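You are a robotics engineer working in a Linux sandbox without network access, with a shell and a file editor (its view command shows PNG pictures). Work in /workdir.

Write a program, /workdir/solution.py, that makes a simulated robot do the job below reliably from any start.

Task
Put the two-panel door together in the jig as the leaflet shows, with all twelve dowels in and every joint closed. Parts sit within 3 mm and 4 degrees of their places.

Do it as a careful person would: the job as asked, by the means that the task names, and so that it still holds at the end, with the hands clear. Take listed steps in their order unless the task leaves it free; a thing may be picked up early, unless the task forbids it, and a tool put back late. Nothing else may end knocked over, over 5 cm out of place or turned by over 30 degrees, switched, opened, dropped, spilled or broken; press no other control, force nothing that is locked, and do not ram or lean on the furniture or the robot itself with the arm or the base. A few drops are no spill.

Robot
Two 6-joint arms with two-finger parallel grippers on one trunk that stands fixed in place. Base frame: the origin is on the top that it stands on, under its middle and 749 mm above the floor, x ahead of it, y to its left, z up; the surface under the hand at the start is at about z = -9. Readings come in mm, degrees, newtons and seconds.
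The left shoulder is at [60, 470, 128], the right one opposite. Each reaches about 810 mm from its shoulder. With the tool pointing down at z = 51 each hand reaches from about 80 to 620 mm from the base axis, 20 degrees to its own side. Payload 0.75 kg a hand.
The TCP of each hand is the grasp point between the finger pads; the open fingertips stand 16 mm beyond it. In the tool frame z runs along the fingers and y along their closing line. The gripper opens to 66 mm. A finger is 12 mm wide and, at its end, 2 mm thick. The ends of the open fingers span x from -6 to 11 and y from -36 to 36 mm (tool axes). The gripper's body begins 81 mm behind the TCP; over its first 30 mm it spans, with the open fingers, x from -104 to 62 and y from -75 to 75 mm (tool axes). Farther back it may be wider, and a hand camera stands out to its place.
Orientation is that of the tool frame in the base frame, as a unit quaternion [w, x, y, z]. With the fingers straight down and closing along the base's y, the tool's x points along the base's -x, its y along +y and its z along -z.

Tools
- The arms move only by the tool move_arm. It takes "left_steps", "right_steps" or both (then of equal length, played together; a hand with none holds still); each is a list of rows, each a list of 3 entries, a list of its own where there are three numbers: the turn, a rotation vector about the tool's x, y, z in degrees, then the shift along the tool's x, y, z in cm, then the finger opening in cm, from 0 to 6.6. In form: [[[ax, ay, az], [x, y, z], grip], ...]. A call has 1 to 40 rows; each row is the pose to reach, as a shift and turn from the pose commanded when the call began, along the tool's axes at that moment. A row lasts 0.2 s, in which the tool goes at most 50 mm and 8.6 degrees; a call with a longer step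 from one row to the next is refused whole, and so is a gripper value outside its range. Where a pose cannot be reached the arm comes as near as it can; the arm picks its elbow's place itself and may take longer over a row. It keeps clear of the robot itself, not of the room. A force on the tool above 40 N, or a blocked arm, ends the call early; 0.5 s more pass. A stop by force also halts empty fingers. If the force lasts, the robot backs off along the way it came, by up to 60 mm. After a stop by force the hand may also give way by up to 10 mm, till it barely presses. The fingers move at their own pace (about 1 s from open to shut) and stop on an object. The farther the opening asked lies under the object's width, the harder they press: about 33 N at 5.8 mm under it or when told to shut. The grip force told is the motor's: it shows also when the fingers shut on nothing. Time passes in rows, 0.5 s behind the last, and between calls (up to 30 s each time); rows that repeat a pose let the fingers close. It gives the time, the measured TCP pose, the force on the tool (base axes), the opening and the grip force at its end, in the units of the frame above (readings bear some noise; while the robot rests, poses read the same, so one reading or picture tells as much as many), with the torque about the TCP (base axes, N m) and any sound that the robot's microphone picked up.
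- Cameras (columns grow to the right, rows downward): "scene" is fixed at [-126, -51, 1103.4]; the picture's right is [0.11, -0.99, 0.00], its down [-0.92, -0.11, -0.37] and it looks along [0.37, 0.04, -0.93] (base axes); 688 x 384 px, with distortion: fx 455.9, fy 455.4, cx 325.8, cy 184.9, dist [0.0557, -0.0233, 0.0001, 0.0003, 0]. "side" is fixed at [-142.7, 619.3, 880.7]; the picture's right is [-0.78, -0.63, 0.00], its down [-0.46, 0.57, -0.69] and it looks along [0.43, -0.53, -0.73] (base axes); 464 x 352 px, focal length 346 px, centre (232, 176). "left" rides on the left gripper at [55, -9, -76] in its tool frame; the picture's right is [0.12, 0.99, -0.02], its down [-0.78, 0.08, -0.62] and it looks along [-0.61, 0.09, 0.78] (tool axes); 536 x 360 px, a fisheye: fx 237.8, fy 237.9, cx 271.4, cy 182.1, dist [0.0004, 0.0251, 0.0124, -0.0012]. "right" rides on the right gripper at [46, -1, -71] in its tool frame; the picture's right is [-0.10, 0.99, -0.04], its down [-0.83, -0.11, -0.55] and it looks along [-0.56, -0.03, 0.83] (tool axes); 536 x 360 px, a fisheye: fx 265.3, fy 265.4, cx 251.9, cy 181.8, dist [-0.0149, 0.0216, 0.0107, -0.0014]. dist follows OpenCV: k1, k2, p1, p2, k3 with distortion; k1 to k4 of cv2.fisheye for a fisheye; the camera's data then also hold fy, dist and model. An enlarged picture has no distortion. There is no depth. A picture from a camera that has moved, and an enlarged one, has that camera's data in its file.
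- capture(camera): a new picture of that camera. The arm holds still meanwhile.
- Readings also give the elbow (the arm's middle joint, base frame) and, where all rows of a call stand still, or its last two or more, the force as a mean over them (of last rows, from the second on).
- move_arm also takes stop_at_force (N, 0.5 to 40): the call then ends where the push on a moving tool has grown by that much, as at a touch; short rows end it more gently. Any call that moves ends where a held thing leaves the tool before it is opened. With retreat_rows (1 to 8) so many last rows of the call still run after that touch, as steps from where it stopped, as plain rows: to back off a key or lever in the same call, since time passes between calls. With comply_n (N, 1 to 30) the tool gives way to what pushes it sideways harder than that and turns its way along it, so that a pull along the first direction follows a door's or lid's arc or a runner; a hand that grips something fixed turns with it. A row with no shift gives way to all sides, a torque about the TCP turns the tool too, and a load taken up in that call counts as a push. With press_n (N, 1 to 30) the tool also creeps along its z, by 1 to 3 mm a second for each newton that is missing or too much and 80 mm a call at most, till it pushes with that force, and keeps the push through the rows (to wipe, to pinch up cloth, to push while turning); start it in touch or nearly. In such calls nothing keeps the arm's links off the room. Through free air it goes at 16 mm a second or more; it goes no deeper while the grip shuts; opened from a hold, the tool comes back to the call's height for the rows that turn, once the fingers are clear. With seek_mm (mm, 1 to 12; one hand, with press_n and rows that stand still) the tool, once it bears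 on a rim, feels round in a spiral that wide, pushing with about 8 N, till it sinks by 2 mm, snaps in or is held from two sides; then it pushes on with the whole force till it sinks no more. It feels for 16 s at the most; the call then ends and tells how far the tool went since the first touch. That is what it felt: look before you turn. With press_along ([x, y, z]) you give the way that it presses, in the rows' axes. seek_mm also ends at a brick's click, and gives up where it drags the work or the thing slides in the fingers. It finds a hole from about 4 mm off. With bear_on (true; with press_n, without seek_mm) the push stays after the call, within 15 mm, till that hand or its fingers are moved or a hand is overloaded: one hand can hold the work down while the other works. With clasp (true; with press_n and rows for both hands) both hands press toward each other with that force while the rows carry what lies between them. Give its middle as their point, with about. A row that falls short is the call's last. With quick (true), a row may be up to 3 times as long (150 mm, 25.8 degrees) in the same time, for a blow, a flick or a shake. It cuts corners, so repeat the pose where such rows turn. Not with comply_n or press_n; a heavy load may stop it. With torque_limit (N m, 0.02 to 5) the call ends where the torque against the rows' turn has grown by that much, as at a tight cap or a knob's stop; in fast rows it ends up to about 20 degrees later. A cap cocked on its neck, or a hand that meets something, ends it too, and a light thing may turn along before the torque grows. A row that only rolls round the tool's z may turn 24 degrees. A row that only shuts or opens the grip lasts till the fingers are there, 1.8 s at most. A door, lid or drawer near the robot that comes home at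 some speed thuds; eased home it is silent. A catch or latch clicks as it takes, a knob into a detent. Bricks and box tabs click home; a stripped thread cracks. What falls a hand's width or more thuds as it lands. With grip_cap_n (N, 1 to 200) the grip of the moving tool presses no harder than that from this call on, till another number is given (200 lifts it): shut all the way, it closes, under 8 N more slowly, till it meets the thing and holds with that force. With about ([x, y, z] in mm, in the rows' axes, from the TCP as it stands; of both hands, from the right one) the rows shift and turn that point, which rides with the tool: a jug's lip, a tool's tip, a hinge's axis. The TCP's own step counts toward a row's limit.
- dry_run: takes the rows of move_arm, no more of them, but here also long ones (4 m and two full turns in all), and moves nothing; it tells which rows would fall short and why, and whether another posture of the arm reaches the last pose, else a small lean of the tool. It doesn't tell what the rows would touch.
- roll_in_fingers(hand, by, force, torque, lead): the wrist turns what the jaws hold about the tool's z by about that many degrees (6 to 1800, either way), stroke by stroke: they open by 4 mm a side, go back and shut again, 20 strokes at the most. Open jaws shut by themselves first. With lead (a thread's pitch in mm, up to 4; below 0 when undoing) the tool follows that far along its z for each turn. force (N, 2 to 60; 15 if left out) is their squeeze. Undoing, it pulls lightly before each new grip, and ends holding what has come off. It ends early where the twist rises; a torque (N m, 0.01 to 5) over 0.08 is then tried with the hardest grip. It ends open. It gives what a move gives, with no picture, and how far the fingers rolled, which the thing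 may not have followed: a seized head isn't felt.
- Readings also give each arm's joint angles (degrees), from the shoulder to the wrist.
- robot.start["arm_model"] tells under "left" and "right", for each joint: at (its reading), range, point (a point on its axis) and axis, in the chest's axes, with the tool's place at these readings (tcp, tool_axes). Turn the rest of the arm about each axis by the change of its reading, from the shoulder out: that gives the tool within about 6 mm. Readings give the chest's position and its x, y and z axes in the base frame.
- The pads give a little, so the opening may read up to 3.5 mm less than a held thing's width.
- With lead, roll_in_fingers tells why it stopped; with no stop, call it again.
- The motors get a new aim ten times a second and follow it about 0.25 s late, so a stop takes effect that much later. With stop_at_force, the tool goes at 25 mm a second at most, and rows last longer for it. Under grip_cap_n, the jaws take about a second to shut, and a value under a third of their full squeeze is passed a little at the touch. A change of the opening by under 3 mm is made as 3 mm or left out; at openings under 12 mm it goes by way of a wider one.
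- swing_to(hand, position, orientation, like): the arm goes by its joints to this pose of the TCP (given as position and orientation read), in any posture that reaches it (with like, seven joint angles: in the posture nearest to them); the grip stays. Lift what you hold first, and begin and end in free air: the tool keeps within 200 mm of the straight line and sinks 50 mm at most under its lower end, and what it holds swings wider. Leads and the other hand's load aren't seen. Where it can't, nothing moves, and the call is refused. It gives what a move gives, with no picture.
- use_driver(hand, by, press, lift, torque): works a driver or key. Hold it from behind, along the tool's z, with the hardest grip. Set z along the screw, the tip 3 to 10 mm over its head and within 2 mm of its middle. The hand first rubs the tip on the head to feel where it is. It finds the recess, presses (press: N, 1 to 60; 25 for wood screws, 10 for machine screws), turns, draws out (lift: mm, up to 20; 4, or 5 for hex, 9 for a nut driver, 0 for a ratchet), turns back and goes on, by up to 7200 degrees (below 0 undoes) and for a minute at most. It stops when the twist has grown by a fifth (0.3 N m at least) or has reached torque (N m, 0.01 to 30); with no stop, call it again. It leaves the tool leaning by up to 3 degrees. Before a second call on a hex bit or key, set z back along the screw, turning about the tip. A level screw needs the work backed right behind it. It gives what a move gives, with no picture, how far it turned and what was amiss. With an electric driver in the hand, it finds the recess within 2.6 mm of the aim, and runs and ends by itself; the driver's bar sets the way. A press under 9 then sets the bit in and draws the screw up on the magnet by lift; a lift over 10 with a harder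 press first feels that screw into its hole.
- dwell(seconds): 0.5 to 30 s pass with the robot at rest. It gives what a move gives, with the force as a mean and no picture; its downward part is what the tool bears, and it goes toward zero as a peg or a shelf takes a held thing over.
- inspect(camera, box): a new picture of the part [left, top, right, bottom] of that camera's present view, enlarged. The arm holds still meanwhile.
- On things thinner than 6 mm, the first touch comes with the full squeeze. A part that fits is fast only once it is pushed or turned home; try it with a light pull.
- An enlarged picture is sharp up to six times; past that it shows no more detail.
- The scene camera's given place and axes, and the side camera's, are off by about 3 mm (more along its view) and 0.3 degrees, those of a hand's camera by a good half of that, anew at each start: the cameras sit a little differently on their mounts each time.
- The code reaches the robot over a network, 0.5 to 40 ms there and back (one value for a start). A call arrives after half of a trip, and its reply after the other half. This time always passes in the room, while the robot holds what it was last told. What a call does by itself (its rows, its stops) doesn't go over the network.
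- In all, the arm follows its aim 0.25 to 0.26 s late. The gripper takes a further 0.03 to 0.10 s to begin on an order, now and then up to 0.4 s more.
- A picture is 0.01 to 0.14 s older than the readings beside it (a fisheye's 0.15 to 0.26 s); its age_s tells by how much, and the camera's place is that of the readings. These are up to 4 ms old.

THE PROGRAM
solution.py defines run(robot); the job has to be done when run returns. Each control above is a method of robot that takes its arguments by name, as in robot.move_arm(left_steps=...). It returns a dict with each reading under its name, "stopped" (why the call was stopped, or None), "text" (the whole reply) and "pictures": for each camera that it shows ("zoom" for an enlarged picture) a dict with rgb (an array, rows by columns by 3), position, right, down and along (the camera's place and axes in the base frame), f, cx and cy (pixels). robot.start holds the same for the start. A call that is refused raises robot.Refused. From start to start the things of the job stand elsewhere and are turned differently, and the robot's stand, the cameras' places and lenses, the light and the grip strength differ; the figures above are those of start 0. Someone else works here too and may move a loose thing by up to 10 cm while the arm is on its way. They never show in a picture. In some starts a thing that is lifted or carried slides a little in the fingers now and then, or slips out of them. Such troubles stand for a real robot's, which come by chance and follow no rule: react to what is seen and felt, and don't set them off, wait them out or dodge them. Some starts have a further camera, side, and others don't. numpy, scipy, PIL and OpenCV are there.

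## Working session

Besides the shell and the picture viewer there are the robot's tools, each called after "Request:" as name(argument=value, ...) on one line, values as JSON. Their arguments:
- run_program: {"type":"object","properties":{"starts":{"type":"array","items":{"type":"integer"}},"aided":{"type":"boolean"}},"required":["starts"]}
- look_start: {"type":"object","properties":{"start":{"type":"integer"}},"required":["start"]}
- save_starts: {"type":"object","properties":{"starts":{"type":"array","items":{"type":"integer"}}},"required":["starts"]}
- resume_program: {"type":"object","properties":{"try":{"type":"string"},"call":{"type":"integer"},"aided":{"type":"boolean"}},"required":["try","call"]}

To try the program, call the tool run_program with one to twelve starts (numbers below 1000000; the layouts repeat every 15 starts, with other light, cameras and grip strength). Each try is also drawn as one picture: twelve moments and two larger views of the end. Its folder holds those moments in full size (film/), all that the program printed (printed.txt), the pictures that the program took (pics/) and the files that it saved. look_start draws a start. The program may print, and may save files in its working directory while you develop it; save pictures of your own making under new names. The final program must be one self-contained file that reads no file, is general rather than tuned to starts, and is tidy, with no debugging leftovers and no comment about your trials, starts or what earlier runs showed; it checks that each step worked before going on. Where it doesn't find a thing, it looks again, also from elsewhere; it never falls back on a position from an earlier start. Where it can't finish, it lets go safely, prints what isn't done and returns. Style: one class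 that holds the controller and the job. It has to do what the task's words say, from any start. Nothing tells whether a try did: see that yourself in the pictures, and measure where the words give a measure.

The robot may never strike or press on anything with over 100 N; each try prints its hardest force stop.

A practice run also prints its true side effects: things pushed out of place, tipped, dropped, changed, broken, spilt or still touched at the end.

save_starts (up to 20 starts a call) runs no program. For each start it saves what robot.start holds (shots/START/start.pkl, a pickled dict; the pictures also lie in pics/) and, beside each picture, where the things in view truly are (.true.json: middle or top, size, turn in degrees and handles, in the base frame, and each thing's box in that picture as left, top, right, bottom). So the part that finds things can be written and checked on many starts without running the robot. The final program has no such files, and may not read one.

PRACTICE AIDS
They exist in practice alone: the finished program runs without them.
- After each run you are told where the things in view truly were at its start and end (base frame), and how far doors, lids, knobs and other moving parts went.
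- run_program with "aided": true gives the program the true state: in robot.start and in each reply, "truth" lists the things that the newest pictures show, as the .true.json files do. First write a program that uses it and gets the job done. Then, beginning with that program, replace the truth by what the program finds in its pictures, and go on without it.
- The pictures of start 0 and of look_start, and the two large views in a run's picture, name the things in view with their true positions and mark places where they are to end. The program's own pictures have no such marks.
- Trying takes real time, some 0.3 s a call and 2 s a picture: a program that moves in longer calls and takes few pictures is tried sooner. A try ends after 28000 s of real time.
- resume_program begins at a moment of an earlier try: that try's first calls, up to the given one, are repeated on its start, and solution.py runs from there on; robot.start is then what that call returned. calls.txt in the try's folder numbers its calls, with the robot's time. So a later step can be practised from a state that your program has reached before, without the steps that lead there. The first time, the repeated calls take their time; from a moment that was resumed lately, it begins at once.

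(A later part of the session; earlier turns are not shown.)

Request:
run_program(starts=[115,116,117,118,119,121,122,125,129])

```text
start 115: the program ran to its end; ended at 5207 s after 1678 calls; force stops 0; side effects: none; picture: runs/042_start115/film.png
truly, at the start (base frame, mm): door stile middle [365.0, 50.0, 5.0], turned -82.0 degrees; door stile middle [155.0, 22.0, 4.0], turned -82.0 degrees; single-grooved rail middle [267.0, 327.0, 10.0], turned -84.0 degrees; twin-grooved rail middle [253.0, 473.0, 10.0], turned -77.0 degrees; single-grooved rail middle [252.0, 407.0, 10.0], turned -84.0 degrees; door panel middle [378.0, -286.0, 89.0], turned -85.0 degrees; door panel middle [442.0, -280.0, 89.0], turned -85.0 degrees; fluted dowel middle [236.0, -229.0, 17.0], turned -85.0 degrees; fluted dowel middle [238.0, -257.0, 17.0], turned -85.0 degrees; fluted dowel middle [241.0, -284.0, 17.0], turned -85.0 degrees; fluted dowel middle [244.0, -312.0, 17.0], turned -85.0 degrees; fluted dowel middle [246.0, -339.0, 17.0], turned -85.0 degrees; fluted dowel middle [249.0, -367.0, 17.0], turned -85.0 degrees; fluted dowel middle [267.0, -226.0, 17.0], turned -85.0 degrees; fluted dowel middle [270.0, -254.0, 17.0], turned -85.0 degrees; fluted dowel middle [272.0, -281.0, 17.0], turned -85.0 degrees
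truly, at the end (base frame, mm): door stile middle [281.0, 52.0, 23.0], turned 95.0 degrees; door stile middle [281.0, 52.0, 228.0], turned -85.0 degrees; single-grooved rail middle [265.0, 216.0, 126.0], turned -84.0 degrees; twin-grooved rail middle [281.0, 51.0, 126.0], turned 95.0 degrees; single-grooved rail middle [296.0, -113.0, 126.0], turned 96.0 degrees; door panel middle [288.0, -30.0, 125.0], turned -85.0 degrees; door panel middle [273.0, 134.0, 125.0], turned -85.0 degrees; fluted dowel middle [280.0, 61.0, 43.0], turned -135.0 degrees; fluted dowel middle [282.0, 42.0, 43.0], turned -103.0 degrees; fluted dowel middle [265.0, 225.0, 43.0], turned 19.0 degrees; fluted dowel middle [266.0, 207.0, 43.0], turned 48.0 degrees; fluted dowel middle [295.0, -104.0, 43.0], turned -103.0 degrees; fluted dowel middle [297.0, -122.0, 43.0], turned 15.0 degrees; fluted dowel middle [280.0, 61.0, 206.0], turned -131.0 degrees; fluted dowel middle [281.0, 42.0, 206.0], turned -102.0 degrees; fluted dowel middle [264.0, 226.0, 206.0], turned 21.0 degrees
done 19 real 5696 cpu 306

start 116: the program ran to its end; ended at 5128 s after 1492 calls; force stops 0; side effects: none; picture: runs/042_start116/film.png
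truly, at the start (base frame, mm): door stile middle [363.0, -48.0, 3.0], turned -95.0 degrees; door stile middle [215.0, 43.0, 3.0], turned -89.0 degrees; single-grooved rail middle [299.0, 281.0, 8.0], turned -95.0 degrees; twin-grooved rail middle [293.0, 354.0, 8.0], turned -92.0 degrees; single-grooved rail middle [283.0, 414.0, 8.0], turned -91.0 degrees; door panel middle [336.0, -352.0, 92.0], turned -92.0 degrees; door panel middle [400.0, -354.0, 92.0], turned -92.0 degrees; fluted dowel middle [203.0, -274.0, 16.0], turned -92.0 degrees; fluted dowel middle [202.0, -304.0, 16.0], turned -92.0 degrees; fluted dowel middle [202.0, -333.0, 16.0], turned -92.0 degrees; fluted dowel middle [201.0, -363.0, 16.0], turned -92.0 degrees; fluted dowel middle [200.0, -393.0, 16.0], turned -92.0 degrees; fluted dowel middle [199.0, -422.0, 16.0], turned -92.0 degrees; fluted dowel middle [237.0, -275.0, 16.0], turned -92.0 degrees; fluted dowel middle [236.0, -305.0, 16.0], turned -92.0 degrees; fluted dowel middle [235.0, -334.0, 16.0], turned -92.0 degrees
truly, at the end (base frame, mm): door stile middle [283.0, -5.0, 241.0], turned -92.0 degrees; door stile middle [283.0, -5.0, 22.0], turned -92.0 degrees; single-grooved rail middle [289.0, 172.0, 132.0], turned -91.0 degrees; twin-grooved rail middle [283.0, -5.0, 132.0], turned -91.0 degrees; single-grooved rail middle [278.0, -181.0, 132.0], turned 88.0 degrees; door panel middle [281.0, -93.0, 131.0], turned 88.0 degrees; door panel middle [286.0, 83.0, 131.0], turned -92.0 degrees
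done 19 real 6444 cpu 315

start 117: the program ran to its end; ended at 4041 s after 1280 calls; force stops 0; side effects: none; picture: runs/042_start117/film.png
truly, at the start (base frame, mm): door stile middle [411.0, 48.0, -1.0], turned -86.0 degrees; door stile middle [211.0, -21.0, -1.0], turned -88.0 degrees; single-grooved rail middle [296.0, 305.0, 4.0], turned -88.0 degrees; twin-grooved rail middle [263.0, 449.0, 4.0], turned 93.0 degrees; single-grooved rail middle [254.0, 378.0, 4.0], turned 95.0 degrees; door panel middle [419.0, -314.0, 88.0], turned -83.0 degrees; door panel middle [482.0, -307.0, 88.0], turned -83.0 degrees; fluted dowel middle [276.0, -257.0, 12.0], turned -83.0 degrees; fluted dowel middle [280.0, -287.0, 12.0], turned -83.0 degrees; fluted dowel middle [283.0, -316.0, 12.0], turned -83.0 degrees; fluted dowel middle [287.0, -345.0, 12.0], turned -83.0 degrees; fluted dowel middle [290.0, -374.0, 12.0], turned -83.0 degrees; fluted dowel middle [294.0, -403.0, 12.0], turned -83.0 degrees; fluted dowel middle [309.0, -253.0, 12.0], turned -83.0 degrees; fluted dowel middle [313.0, -283.0, 12.0], turned -83.0 degrees; fluted dowel middle [316.0, -312.0, 12.0], turned -83.0 degrees
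truly, at the end (base frame, mm): door stile middle [315.0, 21.0, 18.0], turned -83.0 degrees; door stile middle [315.0, 21.0, 236.0], turned 97.0 degrees; single-grooved rail middle [294.0, 195.0, 127.0], turned -83.0 degrees; twin-grooved rail middle [315.0, 21.0, 127.0], turned 97.0 degrees; single-grooved rail middle [336.0, -153.0, 127.0], turned 98.0 degrees; door panel middle [325.0, -65.0, 126.0], turned -83.0 degrees; door panel middle [304.0, 109.0, 126.0], turned -83.0 degrees; fluted dowel middle [314.0, 31.0, 39.0], turned -102.0 degrees; fluted dowel middle [316.0, 11.0, 39.0], turned -101.0 degrees; fluted dowel middle [293.0, 205.0, 39.0], turned 46.0 degrees; fluted dowel middle [295.0, 185.0, 41.0], turned 54.0 degrees; fluted dowel middle [335.0, -143.0, 39.0], turned -129.0 degrees; fluted dowel middle [337.0, -163.0, 40.0], turned -39.0 degrees; fluted dowel middle [314.0, 31.0, 212.0], turned -114.0 degrees; fluted dowel middle [316.0, 11.0, 212.0], turned 22.0 degrees; fluted dowel middle [293.0, 205.0, 212.0], turned 23.0 degrees
done 19 real 4683 cpu 259

start 118: the program ran to its end; ended at 4456 s after 1352 calls; force stops 0; side effects: none; picture: runs/042_start118/film.png
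truly, at the start (base frame, mm): door stile middle [396.0, -54.0, 8.0], turned -89.0 degrees; door stile middle [225.0, 3.0, 8.0], turned -91.0 degrees; single-grooved rail middle [338.0, 351.0, 13.0], turned -98.0 degrees; twin-grooved rail middle [317.0, 272.0, 13.0], turned -97.0 degrees; single-grooved rail middle [348.0, 423.0, 13.0], turned -107.0 degrees; door panel middle [345.0, -354.0, 98.0], turned -94.0 degrees; door panel middle [408.0, -359.0, 98.0], turned -94.0 degrees; fluted dowel middle [216.0, -271.0, 21.0], turned -94.0 degrees; fluted dowel middle [213.0, -300.0, 21.0], turned -94.0 degrees; fluted dowel middle [211.0, -330.0, 21.0], turned -94.0 degrees; fluted dowel middle [209.0, -359.0, 21.0], turned -94.0 degrees; fluted dowel middle [207.0, -389.0, 21.0], turned -94.0 degrees; fluted dowel middle [205.0, -418.0, 21.0], turned -94.0 degrees; fluted dowel middle [249.0, -273.0, 21.0], turned -94.0 degrees; fluted dowel middle [247.0, -303.0, 21.0], turned -94.0 degrees; fluted dowel middle [245.0, -332.0, 21.0], turned -94.0 degrees
truly, at the end (base frame, mm): door stile middle [306.0, -6.0, 247.0], turned -94.0 degrees; door stile middle [306.0, -6.0, 28.0], turned 86.0 degrees; single-grooved rail middle [319.0, 171.0, 137.0], turned -95.0 degrees; twin-grooved rail middle [306.0, -6.0, 137.0], turned 86.0 degrees; single-grooved rail middle [293.0, -182.0, 137.0], turned 86.0 degrees; door panel middle [300.0, -94.0, 136.0], turned -94.0 degrees; door panel middle [312.0, 82.0, 136.0], turned -94.0 degrees; fluted dowel middle [307.0, 4.0, 49.0], turned -116.0 degrees; fluted dowel middle [306.0, -16.0, 49.0], turned 44.0 degrees; fluted dowel middle [320.0, 180.0, 49.0], turned 6.0 degrees; fluted dowel middle [318.0, 161.0, 49.0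], turned 41.0 degrees; fluted dowel middle [294.0, -172.0, 49.0], turned -3.0 degrees; fluted dowel middle [293.0, -192.0, 50.0], turned 12.0 degrees; fluted dowel middle [307.0, 4.0, 223.0], turned 40.0 degrees; fluted dowel middle [306.0, -16.0, 223.0], turned 69.0 degrees; fluted dowel middle [320.0, 180.0, 223.0], turned -78.0 degrees
done 19 real 4956 cpu 268

start 119: the program ran to its end; ended at 2477 s after 732 calls; force stops 0; side effects: none; picture: runs/042_start119/film.png
truly, at the start (base frame, mm): door stile middle [389.0, -57.0, 9.0], turned -84.0 degrees; door stile middle [182.0, -5.0, 8.0], turned -93.0 degrees; single-grooved rail middle [326.0, 314.0, 14.0], turned -96.0 degrees; twin-grooved rail middle [329.0, 392.0, 14.0], turned -88.0 degrees; single-grooved rail middle [327.0, 243.0, 14.0], turned -103.0 degrees; door panel middle [351.0, -389.0, 99.0], turned -93.0 degrees; door panel middle [415.0, -392.0, 99.0], turned -93.0 degrees; fluted dowel middle [212.0, -458.0, 22.0], turned -93.0 degrees; door leaflet middle [610.0, 249.0, 131.0], turned -79.0 degrees
truly, at the end (base frame, mm): door stile middle [303.0, -42.0, 29.0], turned -93.0 degrees; door stile middle [182.0, -5.0, 8.0], turned -93.0 degrees; single-grooved rail middle [326.0, 314.0, 14.0], turned -96.0 degrees; twin-grooved rail middle [327.0, 395.0, 14.0], turned -87.0 degrees; single-grooved rail middle [327.0, 243.0, 14.0], turned -103.0 degrees; door panel middle [351.0, -389.0, 99.0], turned -93.0 degrees; door panel middle [415.0, -392.0, 99.0], turned -93.0 degrees; fluted dowel middle [304.0, -32.0, 50.0], turned -139.0 degrees; fluted dowel middle [303.0, -52.0, 50.0], turned -108.0 degrees; fluted dowel middle [312.0, 146.0, 50.0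], turned 41.0 degrees; fluted dowel middle [311.0, 126.0, 50.0], turned 41.0 degrees; fluted dowel middle [296.0, -210.0, 50.0], turned -110.0 degrees; fluted dowel middle [295.0, -230.0, 50.0], turned 71.0 degrees; fluted dowel middle [249.0, -400.0, 22.0], turned -93.0 degrees; door leaflet middle [610.0, 249.0, 131.0], turned -79.0 degrees
   #564 stopped in row 7 (left hand): the held thing left the tool; the commanded pose is now the measured one
Setback: the left arm was stopped: stopped in row 7 (left hand): the held thing left the tool; the commanded pose is now the measured one.
Setback: the twin is not in the fingers.
Setback: the twin is not in the fingers.
Setback: the twin has shifted in the fingers.
Setback: the twin has shifted in the fingers.
Setback: the twin does not stand in its place.
Setback: the twin does not stand in its place.
Setback: the twin does not stand in its place.
Setback: the twin does not stand in its place.
Setback: the twin does not stand in its place.
Setback: the twin does not stand in its place.
Setback: the twin does not stand in its place.
Setback: the twin does not stand in its place.
Setback: the twin does not stand in its place.
Setback: the twin does not stand in its place.
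Setback: the twin does not stand in its place.
Setback: the twin does not stand in its place.
Setback: the twin does not stand in its place.
(setback or f"the {seat.kind} does not go home")
RuntimeError: the twin does not stand in its place

done 7 real 2041 cpu 193

start 121: the program ran to its end; ended at 4598 s after 1416 calls; force stops 0; side effects: none; picture: runs/042_start121/film.png
truly, at the start (base frame, mm): door stile middle [377.0, 22.0, 8.0], turned -98.0 degrees; door stile middle [199.0, 49.0, 8.0], turned -95.0 degrees; single-grooved rail middle [321.0, 267.0, 13.0], turned -103.0 degrees; twin-grooved rail middle [316.0, 354.0, 13.0], turned -92.0 degrees; single-grooved rail middle [334.0, 436.0, 13.0], turned -111.0 degrees; door panel middle [331.0, -344.0, 93.0], turned -95.0 degrees; door panel middle [396.0, -349.0, 93.0], turned -95.0 degrees; fluted dowel middle [201.0, -262.0, 21.0], turned -95.0 degrees; fluted dowel middle [199.0, -290.0, 21.0], turned -95.0 degrees; fluted dowel middle [197.0, -318.0, 21.0], turned -95.0 degrees; fluted dowel middle [194.0, -346.0, 21.0], turned -95.0 degrees; fluted dowel middle [192.0, -374.0, 21.0], turned -95.0 degrees; fluted dowel middle [190.0, -402.0, 21.0], turned -95.0 degrees; fluted dowel middle [233.0, -265.0, 21.0], turned -95.0 degrees; fluted dowel middle [231.0, -293.0, 21.0], turned -95.0 degrees; fluted dowel middle [228.0, -321.0, 21.0], turned -95.0 degrees
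truly, at the end (base frame, mm): door stile middle [295.0, 6.0, 27.0], turned -95.0 degrees; door stile middle [225.0, 153.0, 10.0], turned -103.0 degrees; single-grooved rail middle [324.0, 188.0, 133.0], turned -93.0 degrees; twin-grooved rail middle [305.0, 5.0, 131.0], turned -95.0 degrees; single-grooved rail middle [290.0, -163.0, 131.0], turned 84.0 degrees; door panel middle [297.0, -78.0, 130.0], turned -95.0 degrees; door panel middle [312.0, 88.0, 130.0], turned -95.0 degrees; fluted dowel middle [314.0, 14.0, 212.0], turned 6.0 degrees; fluted dowel middle [312.0, -5.0, 212.0], turned 71.0 degrees; fluted dowel middle [338.0, 212.0, 211.0], turned 72.0 degrees; fluted dowel middle [337.0, 194.0, 214.0], turned -47.0 degrees; fluted dowel middle [299.0, -154.0, 212.0], turned 130.0 degrees; fluted dowel middle [297.0, -173.0, 212.0], turned 132.0 degrees
   #1190 heard: thud, thud | stopped in row 9 (left hand): the held thing left the tool; the commanded pose is now the measured one
Setback: the left arm was stopped: stopped in row 9 (left hand): the held thing left the tool; the commanded pose is now the measured one.
Setback: the stile has shifted in the fingers.
Setback: the stile has shifted in the fingers.
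Setback: the stile has shifted in the fingers.
Setback: the stile has shifted in the fingers.
Setback: the stile has shifted in the fingers.
Setback: the stile has shifted in the fingers.
Setback: the stile has shifted in the fingers.
Setback: the stile has shifted in the fingers.
Setback: the stile has shifted in the fingers.
Setback: the stile has shifted in the fingers.
Setback: the stile has shifted in the fingers.
Setback: the stile has shifted in the fingers.
Setback: the stile has shifted in the fingers.
Setback: the stile has shifted in the fingers.
Setback: the stile is not in the fingers.
Setback: the stile has shifted in the fingers.
(setback or f"the {seat.kind} does not go home")
RuntimeError: the stile has shifted in the fingers

done 18 real 4549 cpu 320

start 122: the program ran to its end; ended at 5166 s after 1618 calls; force stops 0; side effects: none; picture: runs/042_start122/film.png
truly, at the start (base frame, mm): door stile middle [428.0, -43.0, -2.0], turned -73.0 degrees; door stile middle [217.0, -56.0, -1.0], turned -94.0 degrees; single-grooved rail middle [334.0, 240.0, 4.0], turned -80.0 degrees; twin-grooved rail middle [303.0, 310.0, 4.0], turned -89.0 degrees; single-grooved rail middle [298.0, 396.0, 4.0], turned -73.0 degrees; door panel middle [375.0, -372.0, 87.0], turned -90.0 degrees; door panel middle [443.0, -371.0, 87.0], turned -90.0 degrees; fluted dowel middle [245.0, -300.0, 12.0], turned -90.0 degrees; fluted dowel middle [245.0, -329.0, 12.0], turned -90.0 degrees; fluted dowel middle [246.0, -357.0, 12.0], turned -90.0 degrees; fluted dowel middle [246.0, -386.0, 12.0], turned -90.0 degrees; fluted dowel middle [246.0, -415.0, 12.0], turned -90.0 degrees; fluted dowel middle [278.0, -300.0, 12.0], turned -90.0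 degrees; fluted dowel middle [278.0, -328.0, 12.0], turned -90.0 degrees; fluted dowel middle [278.0, -357.0, 12.0], turned -90.0 degrees; fluted dowel middle [278.0, -386.0, 12.0], turned -90.0 degrees
truly, at the end (base frame, mm): door stile middle [316.0, -27.0, 233.0], turned -90.0 degrees; door stile middle [316.0, -27.0, 19.0], turned -90.0 degrees; single-grooved rail middle [315.0, 146.0, 126.0], turned -90.0 degrees; twin-grooved rail middle [316.0, -27.0, 126.0], turned -89.0 degrees; single-grooved rail middle [316.0, -199.0, 126.0], turned 91.0 degrees; door panel middle [316.0, -113.0, 125.0], turned -90.0 degrees; door panel middle [316.0, 59.0, 125.0], turned -90.0 degrees; fluted dowel middle [316.0, -17.0, 39.0], turned -140.0 degrees; fluted dowel middle [316.0, -37.0, 39.0], turned -107.0 degrees; fluted dowel middle [315.0, 155.0, 39.0], turned 13.0 degrees; fluted dowel middle [315.0, 136.0, 39.0], turned 4.0 degrees; fluted dowel middle [317.0, -190.0, 39.0], turned -109.0 degrees; fluted dowel middle [316.0, -17.0, 209.0], turned -134.0 degrees; fluted dowel middle [316.0, -37.0, 209.0], turned -106.0 degrees; fluted dowel middle [315.0, 155.0, 209.0], turned 13.0 degrees; fluted dowel middle [315.0, 136.0, 209.0], turned 6.0 degrees
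done 19 real 5616 cpu 325

start 125: the program ran to its end; ended at 4346 s after 1360 calls; force stops 0; side effects: none; picture: runs/042_start125/film.png
truly, at the start (base frame, mm): door stile middle [386.0, -18.0, 5.0], turned -86.0 degrees; door stile middle [132.0, 24.0, 2.0], turned -99.0 degrees; single-grooved rail middle [319.0, 291.0, 10.0], turned -93.0 degrees; twin-grooved rail middle [321.0, 355.0, 10.0], turned -88.0 degrees; single-grooved rail middle [330.0, 441.0, 10.0], turned -105.0 degrees; door panel middle [321.0, -341.0, 91.0], turned -95.0 degrees; door panel middle [387.0, -346.0, 91.0], turned -95.0 degrees; fluted dowel middle [192.0, -259.0, 17.0], turned -95.0 degrees; fluted dowel middle [190.0, -287.0, 17.0], turned -95.0 degrees; fluted dowel middle [187.0, -316.0, 17.0], turned -95.0 degrees; fluted dowel middle [185.0, -344.0, 17.0], turned -95.0 degrees; fluted dowel middle [183.0, -372.0, 17.0], turned -95.0 degrees; fluted dowel middle [180.0, -401.0, 17.0], turned -95.0 degrees; fluted dowel middle [224.0, -262.0, 17.0], turned -95.0 degrees; fluted dowel middle [222.0, -290.0, 17.0], turned -95.0 degrees; fluted dowel middle [219.0, -318.0, 17.0], turned -95.0 degrees
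truly, at the end (base frame, mm): door stile middle [285.0, 8.0, 23.0], turned -95.0 degrees; door stile middle [285.0, 8.0, 234.0], turned -95.0 degrees; single-grooved rail middle [299.0, 177.0, 129.0], turned -95.0 degrees; twin-grooved rail middle [285.0, 8.0, 129.0], turned -95.0 degrees; single-grooved rail middle [271.0, -161.0, 129.0], turned 84.0 degrees; door panel middle [278.0, -76.0, 128.0], turned -95.0 degrees; door panel middle [292.0, 92.0, 128.0], turned -95.0 degrees; fluted dowel middle [286.0, 17.0, 44.0], turned -141.0 degrees; fluted dowel middle [284.0, -2.0, 44.0], turned 64.0 degrees; fluted dowel middle [286.0, 17.0, 211.0], turned -156.0 degrees; fluted dowel middle [284.0, -1.0, 211.0], turned 67.0 degrees; fluted dowel middle [300.0, 186.0, 211.0], turned -37.0 degrees
   #467 right hand out of reach, approached as far as the arm can: row 5 (row 5: the arm would meet the robot's body; short by 6.0 mm and 0.0 degrees)
Setback: the right arm was stopped: out of reach.
   #472 right hand out of reach, approached as far as the arm can: row 4 (row 4: the arm would meet the robot's body; short by 6.0 mm and 0.0 degrees)
Setback: the right arm was stopped: out of reach.
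   #477 right hand out of reach, approached as far as the arm can: row 4 (row 4: the arm would meet the robot's body; short by 6.0 mm and 0.0 degrees)
Setback: the right arm was stopped: out of reach.
   #481 right hand out of reach, approached as far as the arm can: row 3 (row 3: the arm would meet the robot's body; short by 5.0 mm and 0.0 degrees)
Setback: the right arm was stopped: out of reach.
done 19 real 4666 cpu 246

start 129: the program ran to its end; ended at 4479 s after 1326 calls; force stops 0; side effects: none; picture: runs/042_start129/film.png
truly, at the start (base frame, mm): door stile middle [398.0, 37.0, 4.0], turned -76.0 degrees; door stile middle [178.0, 33.0, 3.0], turned -82.0 degrees; single-grooved rail middle [300.0, 277.0, 9.0], turned -68.0 degrees; twin-grooved rail middle [267.0, 340.0, 9.0], turned -72.0 degrees; single-grooved rail middle [272.0, 425.0, 9.0], turned -89.0 degrees; door panel middle [423.0, -334.0, 89.0], turned -83.0 degrees; door panel middle [488.0, -326.0, 89.0], turned -83.0 degrees; fluted dowel middle [280.0, -281.0, 17.0], turned -83.0 degrees; fluted dowel middle [283.0, -309.0, 17.0], turned -83.0 degrees; fluted dowel middle [287.0, -337.0, 17.0], turned -83.0 degrees; fluted dowel middle [290.0, -364.0, 17.0], turned -83.0 degrees; fluted dowel middle [293.0, -392.0, 17.0], turned -83.0 degrees; fluted dowel middle [297.0, -420.0, 17.0], turned -83.0 degrees; fluted dowel middle [311.0, -277.0, 17.0], turned -83.0 degrees; fluted dowel middle [315.0, -305.0, 17.0], turned -83.0 degrees; fluted dowel middle [318.0, -333.0, 17.0], turned -83.0 degrees
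truly, at the end (base frame, mm): door stile middle [317.0, 0.0, 23.0], turned -83.0 degrees; door stile middle [317.0, 0.0, 230.0], turned -83.0 degrees; single-grooved rail middle [297.0, 166.0, 126.0], turned -83.0 degrees; twin-grooved rail middle [317.0, 0.0, 126.0], turned -83.0 degrees; single-grooved rail middle [338.0, -166.0, 126.0], turned 98.0 degrees; door panel middle [327.0, -82.0, 125.0], turned -83.0 degrees; door panel middle [307.0, 84.0, 125.0], turned -83.0 degrees; fluted dowel middle [316.0, 10.0, 43.0], turned -99.0 degrees; fluted dowel middle [318.0, -9.0, 43.0], turned -73.0 degrees; fluted dowel middle [296.0, 175.0, 43.0], turned 45.0 degrees; fluted dowel middle [298.0, 157.0, 43.0], turned 24.0 degrees; fluted dowel middle [336.0, -156.0, 43.0], turned -111.0 degrees; fluted dowel middle [339.0, -175.0, 43.0], turned 15.0 degrees; fluted dowel middle [316.0, 10.0, 208.0], turned -114.0 degrees; fluted dowel middle [319.0, -9.0, 207.0], turned -23.0 degrees; fluted dowel middle [296.0, 175.0, 207.0], turned 113.0 degrees
Setback: the stile does not go in.
done 19 real 5674 cpu 257
```

```bash
cd /workdir; ls src dev; wc -l src/*.py
```

```text
dev:
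ba.py
build.sh
cases.py
ed.py
expA.py
fake.py
fake2.py
geo.py
kin.py
lib.py
m.py
ortho.py
p1.py
plot.py
raw.py
replay.py
s.sh
servo.py
servo2.py
survey.py
t1.py
t2.py
t3.py
t4.py
t4b.py
t5.py
t6.py
t7.py
t8.py
t8b.py
t8c.py
t9.py
tail_common.py
tail_job.py
tail_servo.py
tail_stock.py

src:
a_geom.py
b_shapes.py
c_vision.py
d_survey.py
e_arm.py
e_grasps.py
f_job.py
g_plan.py
h_work.py
i_build.py
   116 src/a_geom.py
   164 src/b_shapes.py
   256 src/c_vision.py
    81 src/d_survey.py
   234 src/e_arm.py
    69 src/e_grasps.py
   441 src/f_job.py
   142 src/g_plan.py
   466 src/h_work.py
    37 src/i_build.py
  2006 total
```

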